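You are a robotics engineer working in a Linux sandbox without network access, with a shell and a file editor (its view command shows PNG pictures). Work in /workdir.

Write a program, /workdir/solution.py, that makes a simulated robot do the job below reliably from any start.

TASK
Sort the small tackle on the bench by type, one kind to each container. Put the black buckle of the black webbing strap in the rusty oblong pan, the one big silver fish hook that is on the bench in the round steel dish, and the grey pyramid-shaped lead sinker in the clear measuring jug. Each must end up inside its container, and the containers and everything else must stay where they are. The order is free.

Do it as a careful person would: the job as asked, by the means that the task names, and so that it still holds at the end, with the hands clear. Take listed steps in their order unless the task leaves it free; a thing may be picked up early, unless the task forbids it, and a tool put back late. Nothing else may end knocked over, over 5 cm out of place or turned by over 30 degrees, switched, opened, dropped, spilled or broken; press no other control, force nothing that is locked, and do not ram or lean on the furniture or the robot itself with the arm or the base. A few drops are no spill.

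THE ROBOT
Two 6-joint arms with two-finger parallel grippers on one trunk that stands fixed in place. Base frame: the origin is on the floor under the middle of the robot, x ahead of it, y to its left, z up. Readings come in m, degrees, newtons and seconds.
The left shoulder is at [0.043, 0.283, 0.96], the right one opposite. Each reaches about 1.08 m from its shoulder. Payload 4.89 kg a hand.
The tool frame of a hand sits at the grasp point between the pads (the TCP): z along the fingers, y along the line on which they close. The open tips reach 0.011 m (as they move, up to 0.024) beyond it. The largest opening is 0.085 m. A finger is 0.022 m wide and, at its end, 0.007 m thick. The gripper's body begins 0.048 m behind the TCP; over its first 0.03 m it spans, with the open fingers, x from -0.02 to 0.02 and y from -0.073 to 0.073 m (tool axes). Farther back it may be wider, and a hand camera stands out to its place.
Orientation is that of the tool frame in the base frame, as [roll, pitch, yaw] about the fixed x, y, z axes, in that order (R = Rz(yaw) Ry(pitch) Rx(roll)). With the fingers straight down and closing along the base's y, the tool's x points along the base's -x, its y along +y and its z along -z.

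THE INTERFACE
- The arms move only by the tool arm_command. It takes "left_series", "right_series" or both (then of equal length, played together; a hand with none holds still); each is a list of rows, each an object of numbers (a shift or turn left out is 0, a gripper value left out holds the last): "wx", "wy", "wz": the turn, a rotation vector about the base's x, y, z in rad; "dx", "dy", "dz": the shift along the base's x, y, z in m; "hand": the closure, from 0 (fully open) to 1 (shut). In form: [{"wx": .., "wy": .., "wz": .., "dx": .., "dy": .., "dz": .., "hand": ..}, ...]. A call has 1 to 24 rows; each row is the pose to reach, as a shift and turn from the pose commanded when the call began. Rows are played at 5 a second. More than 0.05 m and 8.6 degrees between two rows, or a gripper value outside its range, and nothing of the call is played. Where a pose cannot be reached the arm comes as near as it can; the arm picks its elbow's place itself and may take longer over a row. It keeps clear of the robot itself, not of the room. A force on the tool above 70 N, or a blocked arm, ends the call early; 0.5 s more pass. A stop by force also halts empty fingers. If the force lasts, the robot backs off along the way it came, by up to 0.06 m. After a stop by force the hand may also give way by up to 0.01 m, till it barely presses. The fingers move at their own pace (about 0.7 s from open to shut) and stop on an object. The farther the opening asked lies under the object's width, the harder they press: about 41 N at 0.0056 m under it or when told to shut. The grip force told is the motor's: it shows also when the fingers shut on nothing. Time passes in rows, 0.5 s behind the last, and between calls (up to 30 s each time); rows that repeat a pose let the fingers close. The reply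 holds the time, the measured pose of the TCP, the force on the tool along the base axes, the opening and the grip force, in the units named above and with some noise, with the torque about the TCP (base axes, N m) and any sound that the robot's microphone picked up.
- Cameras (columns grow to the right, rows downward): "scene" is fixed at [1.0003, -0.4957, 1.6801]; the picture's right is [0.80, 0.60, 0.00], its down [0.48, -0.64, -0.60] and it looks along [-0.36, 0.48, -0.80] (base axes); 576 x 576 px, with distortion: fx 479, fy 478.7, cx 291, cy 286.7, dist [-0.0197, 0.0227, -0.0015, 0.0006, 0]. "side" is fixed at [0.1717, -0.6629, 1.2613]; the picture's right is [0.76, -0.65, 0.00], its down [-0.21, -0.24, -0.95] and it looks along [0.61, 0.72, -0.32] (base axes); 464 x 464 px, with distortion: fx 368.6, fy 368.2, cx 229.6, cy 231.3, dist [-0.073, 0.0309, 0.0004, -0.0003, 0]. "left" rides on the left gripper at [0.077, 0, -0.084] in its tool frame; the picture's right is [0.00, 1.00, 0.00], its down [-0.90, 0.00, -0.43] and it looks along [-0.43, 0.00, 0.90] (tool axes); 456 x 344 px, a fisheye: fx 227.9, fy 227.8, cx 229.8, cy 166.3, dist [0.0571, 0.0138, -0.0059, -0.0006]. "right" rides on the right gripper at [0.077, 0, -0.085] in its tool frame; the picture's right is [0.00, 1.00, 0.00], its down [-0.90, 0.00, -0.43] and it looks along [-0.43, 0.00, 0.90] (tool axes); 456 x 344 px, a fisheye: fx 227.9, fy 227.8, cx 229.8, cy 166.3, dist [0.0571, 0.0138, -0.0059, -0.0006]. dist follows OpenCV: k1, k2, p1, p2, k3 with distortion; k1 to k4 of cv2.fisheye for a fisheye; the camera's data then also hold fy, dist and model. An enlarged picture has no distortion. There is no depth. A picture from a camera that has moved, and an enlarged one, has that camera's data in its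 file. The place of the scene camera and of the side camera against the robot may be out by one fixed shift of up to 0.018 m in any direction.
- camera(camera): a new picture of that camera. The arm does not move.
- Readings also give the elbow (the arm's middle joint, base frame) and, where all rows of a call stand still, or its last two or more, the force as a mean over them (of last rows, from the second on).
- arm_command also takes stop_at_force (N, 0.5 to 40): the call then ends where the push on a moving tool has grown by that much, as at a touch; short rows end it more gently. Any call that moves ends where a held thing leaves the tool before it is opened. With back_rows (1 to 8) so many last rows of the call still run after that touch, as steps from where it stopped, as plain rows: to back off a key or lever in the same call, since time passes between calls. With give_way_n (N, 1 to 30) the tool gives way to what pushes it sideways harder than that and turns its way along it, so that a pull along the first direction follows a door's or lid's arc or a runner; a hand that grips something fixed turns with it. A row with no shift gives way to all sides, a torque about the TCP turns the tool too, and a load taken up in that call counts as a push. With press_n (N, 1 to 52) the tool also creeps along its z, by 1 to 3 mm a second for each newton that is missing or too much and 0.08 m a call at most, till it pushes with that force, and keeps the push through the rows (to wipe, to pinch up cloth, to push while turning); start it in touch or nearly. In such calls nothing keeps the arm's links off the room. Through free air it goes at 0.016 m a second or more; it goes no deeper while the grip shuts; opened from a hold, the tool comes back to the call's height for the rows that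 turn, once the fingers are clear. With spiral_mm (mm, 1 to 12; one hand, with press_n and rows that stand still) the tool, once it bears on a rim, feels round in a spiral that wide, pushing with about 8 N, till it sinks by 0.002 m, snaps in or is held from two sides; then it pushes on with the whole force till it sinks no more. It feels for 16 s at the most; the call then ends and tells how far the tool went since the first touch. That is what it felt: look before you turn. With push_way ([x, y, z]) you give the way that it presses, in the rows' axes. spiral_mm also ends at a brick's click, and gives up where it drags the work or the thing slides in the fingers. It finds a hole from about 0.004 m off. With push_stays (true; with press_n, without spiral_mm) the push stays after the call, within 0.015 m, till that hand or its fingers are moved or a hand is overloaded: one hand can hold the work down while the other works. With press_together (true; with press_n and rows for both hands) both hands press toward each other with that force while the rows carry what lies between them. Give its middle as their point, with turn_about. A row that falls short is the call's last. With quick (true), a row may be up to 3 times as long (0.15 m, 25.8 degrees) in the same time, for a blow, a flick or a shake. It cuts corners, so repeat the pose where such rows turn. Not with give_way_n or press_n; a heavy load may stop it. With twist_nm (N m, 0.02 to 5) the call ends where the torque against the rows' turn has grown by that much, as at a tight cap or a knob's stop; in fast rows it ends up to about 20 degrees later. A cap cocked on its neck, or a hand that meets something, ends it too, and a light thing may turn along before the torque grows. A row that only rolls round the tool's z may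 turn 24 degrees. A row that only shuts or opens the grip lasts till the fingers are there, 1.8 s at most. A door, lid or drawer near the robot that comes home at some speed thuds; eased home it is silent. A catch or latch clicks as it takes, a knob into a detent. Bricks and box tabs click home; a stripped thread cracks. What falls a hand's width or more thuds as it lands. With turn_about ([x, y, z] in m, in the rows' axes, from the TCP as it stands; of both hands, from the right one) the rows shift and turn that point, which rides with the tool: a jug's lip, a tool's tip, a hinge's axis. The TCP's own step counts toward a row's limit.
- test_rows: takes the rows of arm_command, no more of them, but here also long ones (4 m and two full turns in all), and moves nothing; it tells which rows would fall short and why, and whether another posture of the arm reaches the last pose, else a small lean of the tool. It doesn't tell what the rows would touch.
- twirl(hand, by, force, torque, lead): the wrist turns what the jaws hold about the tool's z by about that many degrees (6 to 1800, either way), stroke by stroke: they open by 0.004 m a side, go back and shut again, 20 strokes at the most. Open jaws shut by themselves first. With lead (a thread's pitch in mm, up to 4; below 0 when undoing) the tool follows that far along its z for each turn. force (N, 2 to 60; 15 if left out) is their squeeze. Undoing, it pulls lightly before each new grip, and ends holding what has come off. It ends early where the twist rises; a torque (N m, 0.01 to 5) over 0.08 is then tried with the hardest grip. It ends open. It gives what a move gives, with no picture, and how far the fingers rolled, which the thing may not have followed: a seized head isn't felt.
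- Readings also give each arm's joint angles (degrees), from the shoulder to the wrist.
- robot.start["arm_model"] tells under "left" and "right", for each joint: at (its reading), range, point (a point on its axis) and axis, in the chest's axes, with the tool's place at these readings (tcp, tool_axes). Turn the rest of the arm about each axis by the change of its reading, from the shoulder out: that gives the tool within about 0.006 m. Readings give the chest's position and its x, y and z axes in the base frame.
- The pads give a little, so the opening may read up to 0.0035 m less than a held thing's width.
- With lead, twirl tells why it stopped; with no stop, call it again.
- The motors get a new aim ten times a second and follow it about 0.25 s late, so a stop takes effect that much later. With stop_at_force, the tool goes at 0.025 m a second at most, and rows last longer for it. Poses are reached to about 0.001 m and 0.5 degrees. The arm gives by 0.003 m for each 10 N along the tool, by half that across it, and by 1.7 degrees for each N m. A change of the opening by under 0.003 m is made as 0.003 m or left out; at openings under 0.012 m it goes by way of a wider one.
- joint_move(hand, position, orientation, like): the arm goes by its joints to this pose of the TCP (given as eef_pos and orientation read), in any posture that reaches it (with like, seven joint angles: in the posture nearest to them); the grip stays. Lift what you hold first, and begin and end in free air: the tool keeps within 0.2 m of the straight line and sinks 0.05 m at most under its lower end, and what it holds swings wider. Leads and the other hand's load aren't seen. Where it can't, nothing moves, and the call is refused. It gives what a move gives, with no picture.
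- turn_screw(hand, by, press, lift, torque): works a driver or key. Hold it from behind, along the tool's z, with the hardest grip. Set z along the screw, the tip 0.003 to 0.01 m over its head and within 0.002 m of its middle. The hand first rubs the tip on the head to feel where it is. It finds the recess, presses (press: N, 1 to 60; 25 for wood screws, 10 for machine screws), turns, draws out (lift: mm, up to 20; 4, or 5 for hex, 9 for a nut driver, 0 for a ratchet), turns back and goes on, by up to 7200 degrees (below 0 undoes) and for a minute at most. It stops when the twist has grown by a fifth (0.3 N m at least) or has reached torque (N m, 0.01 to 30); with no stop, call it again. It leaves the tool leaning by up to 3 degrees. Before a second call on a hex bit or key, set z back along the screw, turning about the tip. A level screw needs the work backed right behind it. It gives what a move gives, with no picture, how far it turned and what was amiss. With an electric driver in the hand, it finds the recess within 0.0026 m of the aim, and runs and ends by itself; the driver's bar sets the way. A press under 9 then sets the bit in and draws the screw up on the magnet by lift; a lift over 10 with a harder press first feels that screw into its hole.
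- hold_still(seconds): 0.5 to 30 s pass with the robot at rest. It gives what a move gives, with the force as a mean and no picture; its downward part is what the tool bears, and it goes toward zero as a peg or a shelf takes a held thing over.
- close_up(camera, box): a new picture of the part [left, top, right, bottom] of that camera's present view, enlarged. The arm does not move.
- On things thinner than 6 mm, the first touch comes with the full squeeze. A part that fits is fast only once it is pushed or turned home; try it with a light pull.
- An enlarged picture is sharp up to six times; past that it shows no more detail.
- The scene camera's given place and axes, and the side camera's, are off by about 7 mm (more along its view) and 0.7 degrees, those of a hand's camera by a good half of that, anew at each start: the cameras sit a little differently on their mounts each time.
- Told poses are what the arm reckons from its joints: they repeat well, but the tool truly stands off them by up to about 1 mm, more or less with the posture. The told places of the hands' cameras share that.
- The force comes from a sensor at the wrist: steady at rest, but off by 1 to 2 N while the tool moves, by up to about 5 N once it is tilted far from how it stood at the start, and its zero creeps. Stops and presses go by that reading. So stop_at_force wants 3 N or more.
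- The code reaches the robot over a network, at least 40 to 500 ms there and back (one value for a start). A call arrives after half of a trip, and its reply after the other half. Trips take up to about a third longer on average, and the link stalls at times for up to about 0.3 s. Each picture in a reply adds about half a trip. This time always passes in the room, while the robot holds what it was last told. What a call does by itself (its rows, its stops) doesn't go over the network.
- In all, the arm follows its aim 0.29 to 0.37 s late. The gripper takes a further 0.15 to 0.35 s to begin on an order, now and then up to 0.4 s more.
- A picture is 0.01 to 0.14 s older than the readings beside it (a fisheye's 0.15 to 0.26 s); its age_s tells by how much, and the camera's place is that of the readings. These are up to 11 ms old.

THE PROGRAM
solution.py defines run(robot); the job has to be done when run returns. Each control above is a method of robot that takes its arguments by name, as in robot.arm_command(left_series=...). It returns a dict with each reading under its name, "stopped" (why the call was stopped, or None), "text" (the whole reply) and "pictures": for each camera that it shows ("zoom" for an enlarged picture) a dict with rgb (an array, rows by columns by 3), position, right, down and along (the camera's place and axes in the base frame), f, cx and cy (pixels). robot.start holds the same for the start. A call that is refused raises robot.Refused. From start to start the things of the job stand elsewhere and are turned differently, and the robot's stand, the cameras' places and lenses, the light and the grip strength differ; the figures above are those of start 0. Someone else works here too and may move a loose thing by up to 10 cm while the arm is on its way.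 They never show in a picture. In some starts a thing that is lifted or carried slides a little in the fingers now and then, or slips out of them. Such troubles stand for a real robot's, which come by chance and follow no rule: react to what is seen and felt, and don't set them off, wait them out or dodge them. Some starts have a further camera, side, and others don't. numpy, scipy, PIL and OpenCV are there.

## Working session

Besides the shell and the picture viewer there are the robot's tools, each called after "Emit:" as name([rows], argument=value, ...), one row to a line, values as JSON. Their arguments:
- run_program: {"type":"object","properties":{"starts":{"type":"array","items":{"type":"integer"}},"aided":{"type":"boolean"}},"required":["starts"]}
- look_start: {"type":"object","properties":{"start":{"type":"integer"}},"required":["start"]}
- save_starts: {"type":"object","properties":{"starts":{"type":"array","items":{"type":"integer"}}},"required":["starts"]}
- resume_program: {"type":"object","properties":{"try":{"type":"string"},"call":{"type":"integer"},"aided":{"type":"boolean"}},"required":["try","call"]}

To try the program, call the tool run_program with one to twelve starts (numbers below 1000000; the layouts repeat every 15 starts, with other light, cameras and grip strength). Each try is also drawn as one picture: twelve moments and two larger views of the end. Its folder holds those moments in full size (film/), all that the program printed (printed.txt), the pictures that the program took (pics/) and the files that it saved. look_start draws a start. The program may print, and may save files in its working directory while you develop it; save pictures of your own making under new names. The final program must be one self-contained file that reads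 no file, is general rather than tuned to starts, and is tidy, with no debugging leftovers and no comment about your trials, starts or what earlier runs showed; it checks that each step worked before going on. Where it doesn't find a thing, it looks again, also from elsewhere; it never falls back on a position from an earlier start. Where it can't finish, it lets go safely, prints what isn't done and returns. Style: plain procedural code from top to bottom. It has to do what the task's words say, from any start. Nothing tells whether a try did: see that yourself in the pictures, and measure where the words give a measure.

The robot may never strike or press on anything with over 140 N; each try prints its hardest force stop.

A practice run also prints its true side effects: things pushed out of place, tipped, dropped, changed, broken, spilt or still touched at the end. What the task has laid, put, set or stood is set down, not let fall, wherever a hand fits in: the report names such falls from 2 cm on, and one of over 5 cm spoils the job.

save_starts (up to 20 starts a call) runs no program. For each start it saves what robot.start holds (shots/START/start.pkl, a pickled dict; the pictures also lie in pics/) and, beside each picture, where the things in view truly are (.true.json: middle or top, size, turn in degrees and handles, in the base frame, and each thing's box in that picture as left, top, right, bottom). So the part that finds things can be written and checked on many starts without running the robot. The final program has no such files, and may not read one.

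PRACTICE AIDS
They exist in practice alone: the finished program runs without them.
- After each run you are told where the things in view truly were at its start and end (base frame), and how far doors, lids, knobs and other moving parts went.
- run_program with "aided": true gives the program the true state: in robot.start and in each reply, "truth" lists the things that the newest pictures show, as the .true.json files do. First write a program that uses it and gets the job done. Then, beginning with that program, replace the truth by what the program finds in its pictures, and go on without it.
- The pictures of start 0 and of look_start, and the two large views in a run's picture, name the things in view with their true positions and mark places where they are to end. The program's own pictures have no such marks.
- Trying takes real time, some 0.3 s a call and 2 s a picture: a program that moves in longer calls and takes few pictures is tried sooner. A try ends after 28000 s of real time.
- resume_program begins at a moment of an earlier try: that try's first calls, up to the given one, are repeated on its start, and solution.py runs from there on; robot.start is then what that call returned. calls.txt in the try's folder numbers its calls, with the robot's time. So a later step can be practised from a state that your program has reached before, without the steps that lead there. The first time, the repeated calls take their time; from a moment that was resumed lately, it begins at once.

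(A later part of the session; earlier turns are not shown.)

View /workdir/tmp/a.png

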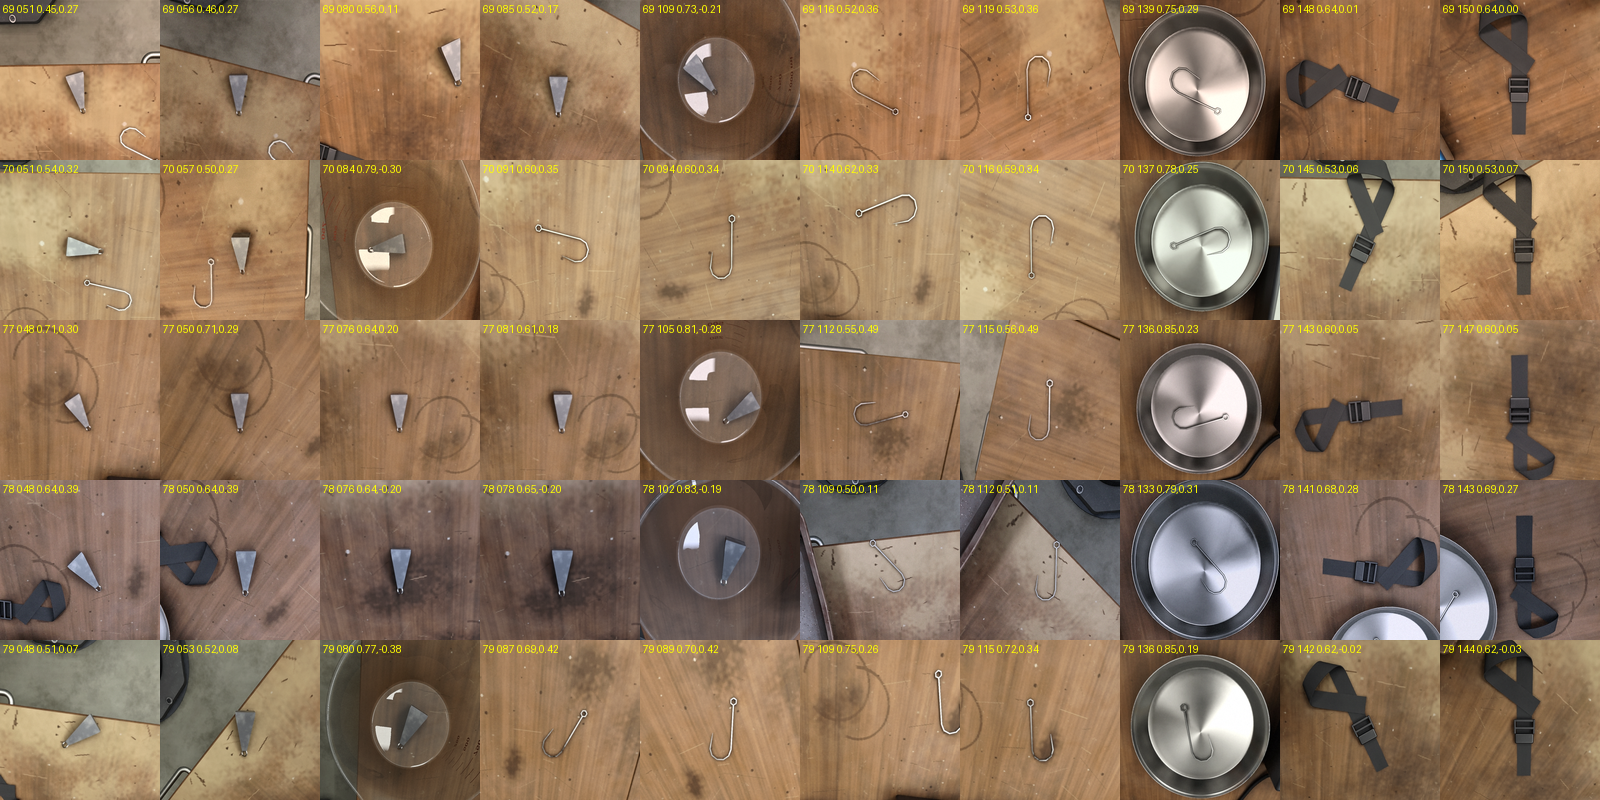

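View /workdir/runs/024_start71/film.png

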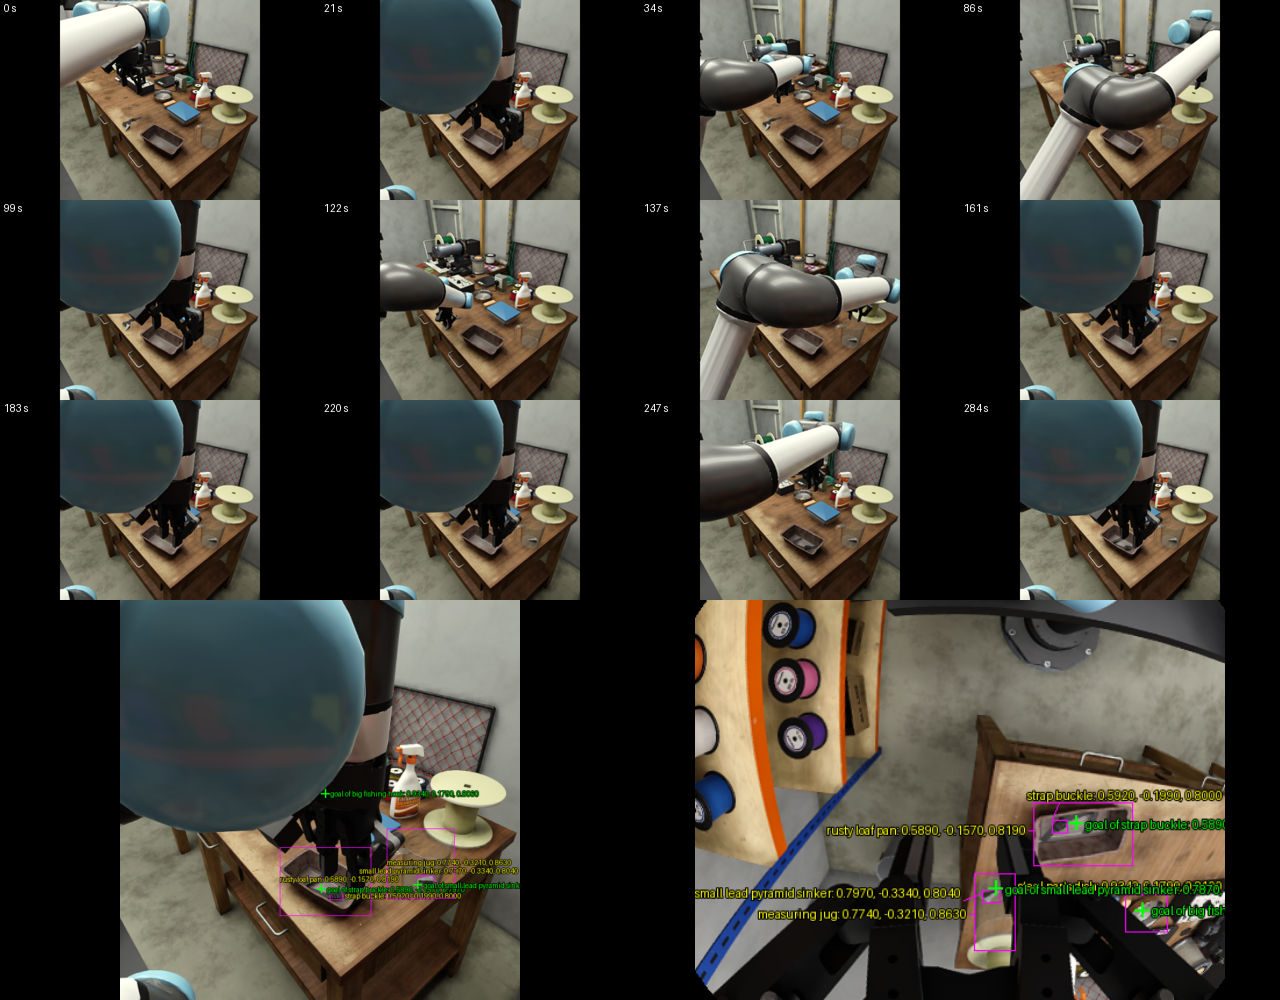

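Emit:
run_program(starts=[81,82,83,1507,23411,60008,150006,300003,450010,612349,777780,999997])

```text
start 81: the program ran to its end; ended at 357 s after 155 calls; force stops 0; side effects: none; picture: runs/025_start81/film.png
truly, at the start (base frame, m): strap buckle middle [0.483, 0.208, 0.808], turned -67.0 degrees; rusty loaf pan middle [0.523, -0.152, 0.832], turned 74.0 degrees; big fishing hook middle [0.468, 0.034, 0.805], turned -175.0 degrees; steel parts dish middle [0.862, 0.244, 0.825], turned -8.0 degrees; small lead pyramid sinker middle [0.47, 0.281, 0.812], turned -139.0 degrees; measuring jug middle [0.745, -0.256, 0.875], turned 156.0 degrees; drive head switch middle [0.807, 0.37, 0.893], turned to -0.0 degrees (shut 0.0, open 48.0); black webbing strap middle [0.504, 0.183, 0.806], its own corners [[0.47, 0.261, 0.803], [0.454, 0.254, 0.803], [0.482, 0.19, 0.804], [0.479, 0.173, 0.804]], 88% lying open; speed dial middle [0.82, 0.437, 0.884], turned to 0.0 degrees (shut 0.0, open 240.0); counter zero key middle [0.875, 0.361, 0.874], slid to -0.0 (shut 0.0, open 0.002); take-up switch middle [0.816, 0.505, 0.893], turned to -0.0 degrees (shut 0.0, open 48.0)
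truly, at the end (base frame, m): strap buckle middle [0.514, -0.191, 0.811], turned -16.0 degrees; rusty loaf pan middle [0.523, -0.153, 0.832], turned 74.0 degrees; big fishing hook middle [0.863, 0.246, 0.82], turned 180.0 degrees; steel parts dish middle [0.862, 0.244, 0.825], turned -8.0 degrees; small lead pyramid sinker middle [0.757, -0.246, 0.811], turned 112.0 degrees; measuring jug middle [0.745, -0.256, 0.875], turned 156.0 degrees
truly, parts that move: drive head switch turns from 0 (shut) to 48 (open) degrees: -0 at the start, -0 to -0 on the way, -0 at the end; speed dial turns from 0 (shut) to 240 (open) degrees: 0 at the start, 0 to 0 on the way, 0 at the end; counter zero key slides from 0 (shut) to 2 (open) mm: -0 at the start, -0 to -0 on the way, -0 at the end; take-up switch turns from 0 (shut) to 48 (open) degrees: -0 at the start, -0 to -0 on the way, -0 at the end; tool drawer slides from 0 (shut) to 320 (open) mm: 0 at the start, 0 to 0 on the way, 0 at the end; power switch turns from 0 (shut) to 48 (open) degrees: -0 at the start, -0 to -0 on the way, -0 at the end; kitchen scale tare button slides from 0 (shut) to 2 (open) mm: -0 at the start, -0 to -0 on the way, -0 at the end; degreaser bottle trigger turns from 0 (shut) to 20 (open) degrees: -0 at the start, -0 to -0 on the way, -0 at the end
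The sinker lies in the jug.
The hook lies in the dish.
The buckle lies in the pan.

start 82: the program ran to its end; ended at 286 s after 134 calls; force stops 0; side effects: none; picture: runs/025_start82/film.png
truly, at the start (base frame, m): strap buckle middle [0.772, 0.022, 0.812], turned 118.0 degrees; rusty loaf pan middle [0.597, 0.031, 0.836], turned -20.0 degrees; big fishing hook middle [0.58, 0.482, 0.809], turned -43.0 degrees; steel parts dish middle [0.798, 0.238, 0.827], turned 3.0 degrees; small lead pyramid sinker middle [0.663, 0.198, 0.817], turned -47.0 degrees; measuring jug middle [0.856, -0.299, 0.879], turned 5.0 degrees
truly, at the end (base frame, m): strap buckle middle [0.559, 0.046, 0.816], turned 95.0 degrees; rusty loaf pan middle [0.597, 0.031, 0.836], turned -20.0 degrees; big fishing hook middle [0.796, 0.236, 0.822], turned -45.0 degrees; steel parts dish middle [0.798, 0.238, 0.827], turned 3.0 degrees; small lead pyramid sinker middle [0.848, -0.291, 0.816], turned -174.0 degrees; measuring jug middle [0.857, -0.299, 0.879], turned 5.0 degrees
truly, parts that move: drive head switch turns from 0 (shut) to 48 (open) degrees: -0 at the start, -0 to -0 on the way, -0 at the end; speed dial turns from 0 (shut) to 240 (open) degrees: 0 at the start, 0 to 0 on the way, 0 at the end; tool drawer slides from 0 (shut) to 320 (open) mm: 0 at the start, 0 to 0 on the way, 0 at the end; counter zero key slides from 0 (shut) to 2 (open) mm: -0 at the start, -0 to -0 on the way, -0 at the end; take-up switch turns from 0 (shut) to 48 (open) degrees: -0 at the start, -0 to -0 on the way, -0 at the end; power switch turns from 0 (shut) to 48 (open) degrees: -0 at the start, -0 to -0 on the way, -0 at the end; kitchen scale tare button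 slides from 0 (shut) to 2 (open) mm: -0 at the start, -0 to -0 on the way, -0 at the end; degreaser bottle trigger turns from 0 (shut) to 20 (open) degrees: -0 at the start, -0 to -0 on the way, -0 at the end
The sinker lies in the jug.
The hook lies in the dish.
The buckle lies in the pan.

start 83: the program ran to its end; ended at 387 s after 153 calls; force stops 0; side effects: none; picture: runs/025_start83/film.png
truly, at the start (base frame, m): strap buckle middle [0.633, 0.209, 0.803], turned -166.0 degrees; rusty loaf pan middle [0.63, 0.001, 0.828], turned -83.0 degrees; big fishing hook middle [0.649, 0.292, 0.801], turned -142.0 degrees; steel parts dish middle [0.899, 0.25, 0.82], turned -93.0 degrees; small lead pyramid sinker middle [0.761, 0.23, 0.808], turned 69.0 degrees; measuring jug middle [0.835, -0.32, 0.871], turned 96.0 degrees; black webbing strap middle [0.605, 0.193, 0.802], its own corners [[0.688, 0.214, 0.799], [0.683, 0.232, 0.799], [0.615, 0.213, 0.8], [0.598, 0.219, 0.8]], 88% lying open
truly, at the end (base frame, m): strap buckle middle [0.634, -0.04, 0.807], turned -170.0 degrees; rusty loaf pan middle [0.63, 0.001, 0.828], turned -83.0 degrees; big fishing hook middle [0.898, 0.25, 0.815], turned -120.0 degrees; steel parts dish middle [0.899, 0.25, 0.82], turned -93.0 degrees; small lead pyramid sinker middle [0.818, -0.332, 0.826], turned 103.0 degrees; measuring jug middle [0.826, -0.32, 0.871], turned 93.0 degrees
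truly, parts that move: drive head switch turns from 0 (shut) to 48 (open) degrees: -0 at the start, -0 to -0 on the way, -0 at the end; speed dial turns from 0 (shut) to 240 (open) degrees: 0 at the start, 0 to 0 on the way, 0 at the end; tool drawer slides from 0 (shut) to 320 (open) mm: 0 at the start, 0 to 0 on the way, 0 at the end; take-up switch turns from 0 (shut) to 48 (open) degrees: -0 at the start, -0 to -0 on the way, -0 at the end; counter zero key slides from 0 (shut) to 2 (open) mm: -0 at the start, -0 to -0 on the way, -0 at the end; power switch turns from 0 (shut) to 48 (open) degrees: -0 at the start, -0 to -0 on the way, -0 at the end; degreaser bottle trigger turns from 0 (shut) to 20 (open) degrees: -0 at the start, -0 to -0 on the way, -0 at the end; tackle drawer slides from 0 (shut) to 320 (open) mm: 0 at the start, 0 to 0 on the way, 0 at the end
The sinker lies in the jug.
The hook lies in the dish.
The buckle lies in the pan.

start 1507: the program ran to its end; ended at 406 s after 191 calls; force stops 0; side effects: none; picture: runs/025_start1507/film.png
truly, at the start (base frame, m): strap buckle middle [0.772, 0.022, 0.812], turned 118.0 degrees; rusty loaf pan middle [0.597, 0.031, 0.836], turned -20.0 degrees; big fishing hook middle [0.58, 0.482, 0.809], turned -43.0 degrees; steel parts dish middle [0.798, 0.238, 0.827], turned 3.0 degrees; small lead pyramid sinker middle [0.663, 0.198, 0.817], turned -47.0 degrees; measuring jug middle [0.856, -0.299, 0.879], turned 5.0 degrees
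truly, at the end (base frame, m): strap buckle middle [0.634, 0.015, 0.817], turned 125.0 degrees; rusty loaf pan middle [0.597, 0.032, 0.836], turned -20.0 degrees; big fishing hook middle [0.797, 0.236, 0.822], turned -45.0 degrees; steel parts dish middle [0.798, 0.238, 0.827], turned 3.0 degrees; small lead pyramid sinker middle [0.857, -0.285, 0.816], turned -152.0 degrees; measuring jug middle [0.857, -0.299, 0.879], turned 5.0 degrees
truly, parts that move: drive head switch turns from 0 (shut) to 48 (open) degrees: -0 at the start, -0 to -0 on the way, -0 at the end; speed dial turns from 0 (shut) to 240 (open) degrees: 0 at the start, 0 to 0 on the way, 0 at the end; tool drawer slides from 0 (shut) to 320 (open) mm: 0 at the start, 0 to 0 on the way, 0 at the end; counter zero key slides from 0 (shut) to 2 (open) mm: -0 at the start, -0 to -0 on the way, -0 at the end; take-up switch turns from 0 (shut) to 48 (open) degrees: -0 at the start, -0 to -0 on the way, -0 at the end; power switch turns from 0 (shut) to 48 (open) degrees: -0 at the start, -0 to -0 on the way, -0 at the end; kitchen scale tare button slides from 0 (shut) to 2 (open) mm: -0 at the start, -0 to -0 on the way, -0 at the end; degreaser bottle trigger turns from 0 (shut) to 20 (open) degrees: -0 at the start, -0 to -0 on the way, -0 at the end
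The sinker lies in the jug.
The hook lies in the dish.
The buckle lies in the pan.

start 23411: the program ran to its end; ended at 296 s after 134 calls; force stops 0; side effects: none; picture: runs/025_start23411/film.png
truly, at the start (base frame, m): strap buckle middle [0.609, 0.125, 0.795], turned 166.0 degrees; rusty loaf pan middle [0.589, -0.157, 0.819], turned -84.0 degrees; big fishing hook middle [0.645, 0.262, 0.792], turned 162.0 degrees; steel parts dish middle [0.934, 0.179, 0.81], turned -6.0 degrees; small lead pyramid sinker middle [0.525, 0.08, 0.8], turned -61.0 degrees; measuring jug middle [0.774, -0.321, 0.863], turned 151.0 degrees; black webbing strap middle [0.578, 0.123, 0.793], its own corners [[0.659, 0.104, 0.791], [0.663, 0.121, 0.791], [0.6, 0.13, 0.798], [0.59, 0.145, 0.796]], 87% lying open
truly, at the end (base frame, m): strap buckle middle [0.594, -0.198, 0.801], turned 145.0 degrees; rusty loaf pan middle [0.589, -0.157, 0.819], turned -84.0 degrees; big fishing hook middle [0.935, 0.18, 0.805], turned 161.0 degrees; steel parts dish middle [0.934, 0.179, 0.81], turned -6.0 degrees; small lead pyramid sinker middle [0.803, -0.324, 0.818], turned -75.0 degrees; measuring jug middle [0.783, -0.321, 0.863], turned 151.0 degrees
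truly, parts that move: drive head switch turns from 0 (shut) to 48 (open) degrees: -0 at the start, -0 to -0 on the way, -0 at the end; speed dial turns from 0 (shut) to 240 (open) degrees: 0 at the start, 0 to 0 on the way, 0 at the end; counter zero key slides from 0 (shut) to 2 (open) mm: -0 at the start, -0 to -0 on the way, -0 at the end; take-up switch turns from 0 (shut) to 48 (open) degrees: -0 at the start, -0 to -0 on the way, -0 at the end; tool drawer slides from 0 (shut) to 320 (open) mm: 0 at the start, 0 to 0 on the way, 0 at the end; power switch turns from 0 (shut) to 48 (open) degrees: -0 at the start, -0 to -0 on the way, -0 at the end; degreaser bottle trigger turns from 0 (shut) to 20 (open) degrees: -0 at the start, -0 to -0 on the way, -0 at the end; tackle drawer slides from 0 (shut) to 320 (open) mm: 0 at the start, 0 to 0 on the way, 0 at the end
The sinker lies in the jug.
The hook lies in the dish.
The buckle lies in the pan.

start 60008: the program ran to its end; ended at 405 s after 174 calls; force stops 0; side effects: none; picture: runs/025_start60008/film.png
truly, at the start (base frame, m): strap buckle middle [0.633, 0.209, 0.803], turned -166.0 degrees; rusty loaf pan middle [0.63, 0.001, 0.828], turned -83.0 degrees; big fishing hook middle [0.649, 0.292, 0.801], turned -142.0 degrees; steel parts dish middle [0.899, 0.25, 0.82], turned -93.0 degrees; small lead pyramid sinker middle [0.761, 0.23, 0.808], turned 69.0 degrees; measuring jug middle [0.835, -0.32, 0.871], turned 96.0 degrees
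truly, at the end (base frame, m): strap buckle middle [0.634, -0.039, 0.807], turned -170.0 degrees; rusty loaf pan middle [0.63, 0.001, 0.828], turned -83.0 degrees; big fishing hook middle [0.898, 0.25, 0.815], turned -120.0 degrees; steel parts dish middle [0.899, 0.25, 0.82], turned -93.0 degrees; small lead pyramid sinker middle [0.816, -0.342, 0.812], turned 163.0 degrees; measuring jug middle [0.834, -0.32, 0.871], turned 96.0 degrees
truly, parts that move: drive head switch turns from 0 (shut) to 48 (open) degrees: -0 at the start, -0 to -0 on the way, -0 at the end; speed dial turns from 0 (shut) to 240 (open) degrees: 0 at the start, 0 to 0 on the way, 0 at the end; tool drawer slides from 0 (shut) to 320 (open) mm: 0 at the start, 0 to 0 on the way, 0 at the end; take-up switch turns from 0 (shut) to 48 (open) degrees: -0 at the start, -0 to -0 on the way, -0 at the end; counter zero key slides from 0 (shut) to 2 (open) mm: -0 at the start, -0 to -0 on the way, -0 at the end; power switch turns from 0 (shut) to 48 (open) degrees: -0 at the start, -0 to -0 on the way, -0 at the end; degreaser bottle trigger turns from 0 (shut) to 20 (open) degrees: -0 at the start, -0 to -0 on the way, -0 at the end; tackle drawer slides from 0 (shut) to 320 (open) mm: 0 at the start, 0 to 0 on the way, 0 at the end
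The sinker lies in the jug.
The hook lies in the dish.
The buckle lies in the pan.

start 150006: the program ran to its end; ended at 389 s after 174 calls; force stops 0; side effects: none; picture: runs/025_start150006/film.png
truly, at the start (base frame, m): strap buckle middle [0.483, 0.208, 0.808], turned -67.0 degrees; rusty loaf pan middle [0.523, -0.152, 0.832], turned 74.0 degrees; big fishing hook middle [0.468, 0.034, 0.805], turned -175.0 degrees; steel parts dish middle [0.862, 0.244, 0.825], turned -8.0 degrees; small lead pyramid sinker middle [0.47, 0.281, 0.812], turned -139.0 degrees; measuring jug middle [0.745, -0.256, 0.875], turned 156.0 degrees
truly, at the end (base frame, m): strap buckle middle [0.515, -0.19, 0.811], turned -16.0 degrees; rusty loaf pan middle [0.523, -0.152, 0.832], turned 74.0 degrees; big fishing hook middle [0.862, 0.246, 0.82], turned 179.0 degrees; steel parts dish middle [0.862, 0.244, 0.825], turned -8.0 degrees; small lead pyramid sinker middle [0.776, -0.247, 0.814], turned 164.0 degrees; measuring jug middle [0.745, -0.256, 0.875], turned 156.0 degrees
truly, parts that move: drive head switch turns from 0 (shut) to 48 (open) degrees: -0 at the start, -0 to -0 on the way, -0 at the end; speed dial turns from 0 (shut) to 240 (open) degrees: 0 at the start, 0 to 0 on the way, 0 at the end; counter zero key slides from 0 (shut) to 2 (open) mm: -0 at the start, -0 to -0 on the way, -0 at the end; take-up switch turns from 0 (shut) to 48 (open) degrees: -0 at the start, -0 to -0 on the way, -0 at the end; tool drawer slides from 0 (shut) to 320 (open) mm: 0 at the start, 0 to 0 on the way, 0 at the end; power switch turns from 0 (shut) to 48 (open) degrees: -0 at the start, -0 to -0 on the way, -0 at the end; kitchen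 scale tare button slides from 0 (shut) to 2 (open) mm: -0 at the start, -0 to -0 on the way, -0 at the end; degreaser bottle trigger turns from 0 (shut) to 20 (open) degrees: -0 at the start, -0 to -0 on the way, -0 at the end
The sinker lies in the jug.
The hook lies in the dish.
The buckle lies in the pan.

start 300003: the program ran to its end; ended at 356 s after 159 calls; force stops 0; side effects: none; picture: runs/025_start300003/film.png
truly, at the start (base frame, m): strap buckle middle [0.686, 0.279, 0.798], turned 83.0 degrees; rusty loaf pan middle [0.57, -0.01, 0.821], turned -174.0 degrees; big fishing hook middle [0.507, 0.113, 0.795], turned -133.0 degrees; steel parts dish middle [0.801, 0.307, 0.813], turned -178.0 degrees; small lead pyramid sinker middle [0.644, 0.393, 0.804], turned 132.0 degrees; measuring jug middle [0.864, -0.192, 0.866], turned -160.0 degrees
truly, at the end (base frame, m): strap buckle middle [0.53, -0.012, 0.802], turned 43.0 degrees; rusty loaf pan middle [0.57, -0.01, 0.821], turned -174.0 degrees; big fishing hook middle [0.8, 0.307, 0.808], turned -135.0 degrees; steel parts dish middle [0.801, 0.307, 0.813], turned -178.0 degrees; small lead pyramid sinker middle [0.888, -0.205, 0.808], turned 75.0 degrees; measuring jug middle [0.861, -0.193, 0.866], turned -160.0 degrees
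truly, parts that move: drive head switch turns from 0 (shut) to 48 (open) degrees: -0 at the start, -0 to -0 on the way, -0 at the end; speed dial turns from 0 (shut) to 240 (open) degrees: 0 at the start, 0 to 0 on the way, 0 at the end; counter zero key slides from 0 (shut) to 2 (open) mm: -0 at the start, -0 to -0 on the way, -0 at the end; take-up switch turns from 0 (shut) to 48 (open) degrees: -0 at the start, -0 to -0 on the way, -0 at the end; tool drawer slides from 0 (shut) to 320 (open) mm: 0 at the start, 0 to 0 on the way, 0 at the end; power switch turns from 0 (shut) to 48 (open) degrees: -0 at the start, -0 to -0 on the way, -0 at the end; kitchen scale tare button slides from 0 (shut) to 2 (open) mm: -0 at the start, -0 to -0 on the way, -0 at the end; degreaser bottle trigger turns from 0 (shut) to 20 (open) degrees: -0 at the start, -0 to -0 on the way, -0 at the end
The sinker lies in the jug.
The hook lies in the dish.
The buckle lies in the pan.

start 450010: the program ran to its end; ended at 318 s after 142 calls; force stops 0; side effects: none; picture: runs/025_start450010/film.png
truly, at the start (base frame, m): strap buckle middle [0.532, 0.065, 0.799], turned 155.0 degrees; rusty loaf pan middle [0.578, -0.258, 0.823], turned -62.0 degrees; big fishing hook middle [0.6, 0.351, 0.796], turned -103.0 degrees; steel parts dish middle [0.781, 0.248, 0.815], turned 164.0 degrees; small lead pyramid sinker middle [0.542, 0.321, 0.803], turned 172.0 degrees; measuring jug middle [0.808, -0.317, 0.866], turned -20.0 degrees
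truly, at the end (base frame, m): strap buckle middle [0.598, -0.299, 0.805], turned 167.0 degrees; rusty loaf pan middle [0.578, -0.258, 0.823], turned -62.0 degrees; big fishing hook middle [0.78, 0.248, 0.81], turned -100.0 degrees; steel parts dish middle [0.781, 0.248, 0.815], turned 164.0 degrees; small lead pyramid sinker middle [0.808, -0.338, 0.821], turned -136.0 degrees; measuring jug middle [0.81, -0.318, 0.866], turned -19.0 degrees
truly, parts that move: drive head switch turns from 0 (shut) to 48 (open) degrees: -0 at the start, -0 to -0 on the way, -0 at the end; speed dial turns from 0 (shut) to 240 (open) degrees: 0 at the start, 0 to 0 on the way, 0 at the end; counter zero key slides from 0 (shut) to 2 (open) mm: -0 at the start, -0 to -0 on the way, -0 at the end; take-up switch turns from 0 (shut) to 48 (open) degrees: -0 at the start, -0 to -0 on the way, -0 at the end; tool drawer slides from 0 (shut) to 320 (open) mm: 0 at the start, 0 to 0 on the way, 0 at the end; power switch turns from 0 (shut) to 48 (open) degrees: -0 at the start, -0 to -0 on the way, -0 at the end; kitchen scale tare button slides from 0 (shut) to 2 (open) mm: -0 at the start, -0 to -0 on the way, -0 at the end; degreaser bottle trigger turns from 0 (shut) to 20 (open) degrees: -0 at the start, -0 to -0 on the way, -0 at the end
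The sinker lies in the jug.
The hook lies in the dish.
The buckle lies in the pan.

start 612349: the program did not end by itself; ended at 64 s after 34 calls; force stops 0; side effects: none; picture: runs/025_start612349/film.png
truly, at the start (base frame, m): strap buckle middle [0.625, -0.022, 0.802], turned -152.0 degrees; rusty loaf pan middle [0.564, -0.219, 0.825], turned -78.0 degrees; big fishing hook middle [0.702, 0.422, 0.799], turned 149.0 degrees; steel parts dish middle [0.933, 0.179, 0.819], turned 107.0 degrees; small lead pyramid sinker middle [0.522, 0.069, 0.807], turned 35.0 degrees; measuring jug middle [0.754, -0.364, 0.87], turned 160.0 degrees; black webbing strap middle [0.601, -0.044, 0.801], its own corners [[0.677, -0.005, 0.798], [0.668, 0.011, 0.798], [0.606, -0.022, 0.799], [0.588, -0.02, 0.799]], 89% lying open
truly, at the end (base frame, m): strap buckle middle [0.625, -0.022, 0.802], turned -152.0 degrees; rusty loaf pan middle [0.564, -0.219, 0.825], turned -78.0 degrees; big fishing hook middle [0.702, 0.422, 0.799], turned 149.0 degrees; steel parts dish middle [0.933, 0.179, 0.819], turned 107.0 degrees; small lead pyramid sinker middle [0.522, 0.069, 0.807], turned 35.0 degrees; measuring jug middle [0.754, -0.364, 0.87], turned 160.0 degrees; white plastic chip middle [0.61, -0.288, 0.802], turned -67.0 degrees; black webbing strap middle [0.601, -0.044, 0.801], its own corners [[0.677, -0.005, 0.798], [0.668, 0.011, 0.798], [0.606, -0.022, 0.799], [0.588, -0.02, 0.799]], 89% lying open; blue tub lid middle [0.857, -0.132, 0.854], turned -97.0 degrees
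truly, parts that move: drive head switch turns from 0 (shut) to 48 (open) degrees: -0 at the start, -0 to -0 on the way, -0 at the end; speed dial turns from 0 (shut) to 240 (open) degrees: 0 at the start, 0 to 0 on the way, 0 at the end; take-up switch turns from 0 (shut) to 48 (open) degrees: -0 at the start, -0 to -0 on the way, -0 at the end; tool drawer slides from 0 (shut) to 320 (open) mm: 0 at the start, 0 to 0 on the way, 0 at the end; counter zero key slides from 0 (shut) to 2 (open) mm: -0 at the start, -0 to -0 on the way, -0 at the end; power switch turns from 0 (shut) to 48 (open) degrees: -0 at the start, -0 to -0 on the way, -0 at the end; degreaser bottle trigger turns from 0 (shut) to 20 (open) degrees: -0 at the start, -0 to -0 on the way, -0 at the end; tackle drawer slides from 0 (shut) to 320 (open) mm: 0 at the start, 0 to 0 on the way, 0 at the end

start 777780: the program ran to its end; ended at 307 s after 136 calls; force stops 0; side effects: none; picture: runs/025_start777780/film.png
truly, at the start (base frame, m): strap buckle middle [0.652, 0.255, 0.801], turned -46.0 degrees; rusty loaf pan middle [0.655, -0.231, 0.826], turned -175.0 degrees; big fishing hook middle [0.713, 0.153, 0.798], turned -143.0 degrees; steel parts dish middle [0.888, 0.227, 0.819], turned 180.0 degrees; small lead pyramid sinker middle [0.569, 0.031, 0.806], turned 6.0 degrees; measuring jug middle [0.889, -0.248, 0.869], turned -11.0 degrees; black webbing strap middle [0.68, 0.238, 0.8], its own corners [[0.621, 0.3, 0.797], [0.608, 0.287, 0.797], [0.657, 0.237, 0.798], [0.661, 0.219, 0.798]], 88% lying open
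truly, at the end (base frame, m): strap buckle middle [0.616, -0.232, 0.808], turned -58.0 degrees; rusty loaf pan middle [0.655, -0.231, 0.826], turned -175.0 degrees; big fishing hook middle [0.888, 0.227, 0.813], turned -145.0 degrees; steel parts dish middle [0.888, 0.227, 0.819], turned 180.0 degrees; small lead pyramid sinker middle [0.876, -0.248, 0.81], turned -6.0 degrees; measuring jug middle [0.889, -0.248, 0.869], turned -11.0 degrees
truly, parts that move: drive head switch turns from 0 (shut) to 48 (open) degrees: -0 at the start, -0 to -0 on the way, -0 at the end; speed dial turns from 0 (shut) to 240 (open) degrees: 0 at the start, 0 to 0 on the way, 0 at the end; tool drawer slides from 0 (shut) to 320 (open) mm: 0 at the start, 0 to 0 on the way, 0 at the end; take-up switch turns from 0 (shut) to 48 (open) degrees: -0 at the start, -0 to -0 on the way, -0 at the end; power switch turns from 0 (shut) to 48 (open) degrees: -0 at the start, -0 to -0 on the way, -0 at the end; counter zero key slides from 0 (shut) to 2 (open) mm: -0 at the start, -0 to -0 on the way, -0 at the end; kitchen scale tare button slides from 0 (shut) to 2 (open) mm: -0 at the start, -0 to -0 on the way, -0 at the end; degreaser bottle trigger turns from 0 (shut) to 20 (open) degrees: -0 at the start, -0 to -0 on the way, -0 at the end
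The sinker lies in the jug.
The hook lies in the dish.
The buckle lies in the pan.

start 999997: the program ran to its end; ended at 289 s after 135 calls; force stops 0; side effects: none; picture: runs/025_start999997/film.png
truly, at the start (base frame, m): strap buckle middle [0.772, 0.022, 0.812], turned 118.0 degrees; rusty loaf pan middle [0.597, 0.031, 0.836], turned -20.0 degrees; big fishing hook middle [0.58, 0.482, 0.809], turned -43.0 degrees; steel parts dish middle [0.798, 0.238, 0.827], turned 3.0 degrees; small lead pyramid sinker middle [0.663, 0.198, 0.817], turned -47.0 degrees; measuring jug middle [0.856, -0.299, 0.879], turned 5.0 degrees
truly, at the end (base frame, m): strap buckle middle [0.554, 0.042, 0.816], turned 81.0 degrees; rusty loaf pan middle [0.597, 0.031, 0.836], turned -20.0 degrees; big fishing hook middle [0.798, 0.236, 0.822], turned -44.0 degrees; steel parts dish middle [0.798, 0.238, 0.827], turned 3.0 degrees; small lead pyramid sinker middle [0.878, -0.285, 0.836], turned -109.0 degrees; measuring jug middle [0.864, -0.298, 0.879], turned 3.0 degrees
truly, parts that move: drive head switch turns from 0 (shut) to 48 (open) degrees: -0 at the start, -0 to -0 on the way, -0 at the end; speed dial turns from 0 (shut) to 240 (open) degrees: 0 at the start, 0 to 0 on the way, 0 at the end; tool drawer slides from 0 (shut) to 320 (open) mm: 0 at the start, 0 to 0 on the way, 0 at the end; counter zero key slides from 0 (shut) to 2 (open) mm: -0 at the start, -0 to -0 on the way, -0 at the end; take-up switch turns from 0 (shut) to 48 (open) degrees: -0 at the start, -0 to -0 on the way, -0 at the end; power switch turns from 0 (shut) to 48 (open) degrees: -0 at the start, -0 to -0 on the way, -0 at the end; kitchen scale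 tare button slides from 0 (shut) to 2 (open) mm: -0 at the start, -0 to -0 on the way, -0 at the end; degreaser bottle trigger turns from 0 (shut) to 20 (open) degrees: -0 at the start, -0 to -0 on the way, -0 at the end
The sinker lies in the jug.
The hook lies in the dish.
The buckle lies in the pan.
```

```bash
cd /workdir; R=runs/025_start612349; ls -la --time-style=full-iso $R; cat $R/printed.txt; tail -8 $R/calls.txt; echo; sed -n '28,42p' runs/024_start79/calls.txt; ls -la --time-style=full-iso $R/pics | tail -6; ls -ld --time-style=full-iso runs/025*; free -m; df -h . | tail -1
```

```text
total 1352
drwxr-xr-x   4 agent agent    4096 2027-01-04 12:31:42.271999940 +0000 .
drwxr-xr-x 132 agent agent    4096 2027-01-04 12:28:04.319990748 +0000 ..
-rw-r--r--   1 agent agent     693 1970-01-01 00:00:00.000000000 +0000 calls.txt
drwxr-xr-x   2 agent agent    4096 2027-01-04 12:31:41.787999920 +0000 film
-rw-r--r--   1 agent agent 1308015 1970-01-01 00:00:00.000000000 +0000 film.png
drwxr-xr-x   2 agent agent    4096 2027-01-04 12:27:43.114390706 +0000 pics
-rw-r--r--   1 agent agent       0 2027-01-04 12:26:55.817985727 +0000 printed.txt
-rw-r--r--   1 agent agent   52320 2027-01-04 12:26:55.546551083 +0000 solution.py
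27 54.3 s arm_command
28 54.7 s close_up
29 57.2 s arm_command
30 57.5 s close_up
31 60.1 s arm_command
32 60.4 s close_up
33 63.0 s arm_command
34 63.3 s close_up

28 46.5 s close_up
29 48.7 s arm_command
30 48.8 s close_up
31 51.0 s arm_command
32 51.1 s close_up
33 53.3 s arm_command
34 53.4 s close_up
35 85.8 s arm_command
36 85.9 s close_up
37 90.2 s arm_command
38 93.5 s arm_command
39 93.6 s close_up
40 95.5 s arm_command
41 98.8 s arm_command
42 102.4 s arm_command
-rw-r--r-- 1 agent agent    200 1970-01-01 00:00:00.000000000 +0000 039_zoom.json
-rw-r--r-- 1 agent agent 320149 1970-01-01 00:00:00.000000000 +0000 039_zoom.png
-rw-r--r-- 1 agent agent    197 1970-01-01 00:00:00.000000000 +0000 041_zoom.json
-rw-r--r-- 1 agent agent 327480 1970-01-01 00:00:00.000000000 +0000 041_zoom.png
-rw-r--r-- 1 agent agent    197 1970-01-01 00:00:00.000000000 +0000 044_zoom.json
-rw-r--r-- 1 agent agent 323677 1970-01-01 00:00:00.000000000 +0000 044_zoom.png
drwxr-xr-x 4 agent agent 4096 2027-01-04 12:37:34.260014787 +0000 runs/025_start150006
drwxr-xr-x 4 agent agent 4096 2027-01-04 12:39:08.528018763 +0000 runs/025_start1507
drwxr-xr-x 4 agent agent 4096 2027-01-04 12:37:24.964014395 +0000 runs/025_start23411
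drwxr-xr-x 4 agent agent 4096 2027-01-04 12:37:13.844013926 +0000 runs/025_start300003
drwxr-xr-x 4 agent agent 4096 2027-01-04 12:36:55.312013144 +0000 runs/025_start450010
drwxr-xr-x 4 agent agent 4096 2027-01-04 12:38:27.832017046 +0000 runs/025_start60008
drwxr-xr-x 4 agent agent 4096 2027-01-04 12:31:42.271999940 +0000 runs/025_start612349
drwxr-xr-x 4 agent agent 4096 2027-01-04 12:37:30.312014620 +0000 runs/025_start777780
drwxr-xr-x 4 agent agent 4096 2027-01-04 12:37:35.308014831 +0000 runs/025_start81
drwxr-xr-x 4 agent agent 4096 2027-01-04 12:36:57.716013245 +0000 runs/025_start82
drwxr-xr-x 4 agent agent 4096 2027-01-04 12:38:15.476016525 +0000 runs/025_start83
drwxr-xr-x 4 agent agent 4096 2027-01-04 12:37:07.060013639 +0000 runs/025_start999997
               total        used        free      shared  buff/cache   available
Mem:            3984         348        3612          13         245        3636
Swap:              0           0           0
/dev/vda        252G  6.4G   75G   8% /
```

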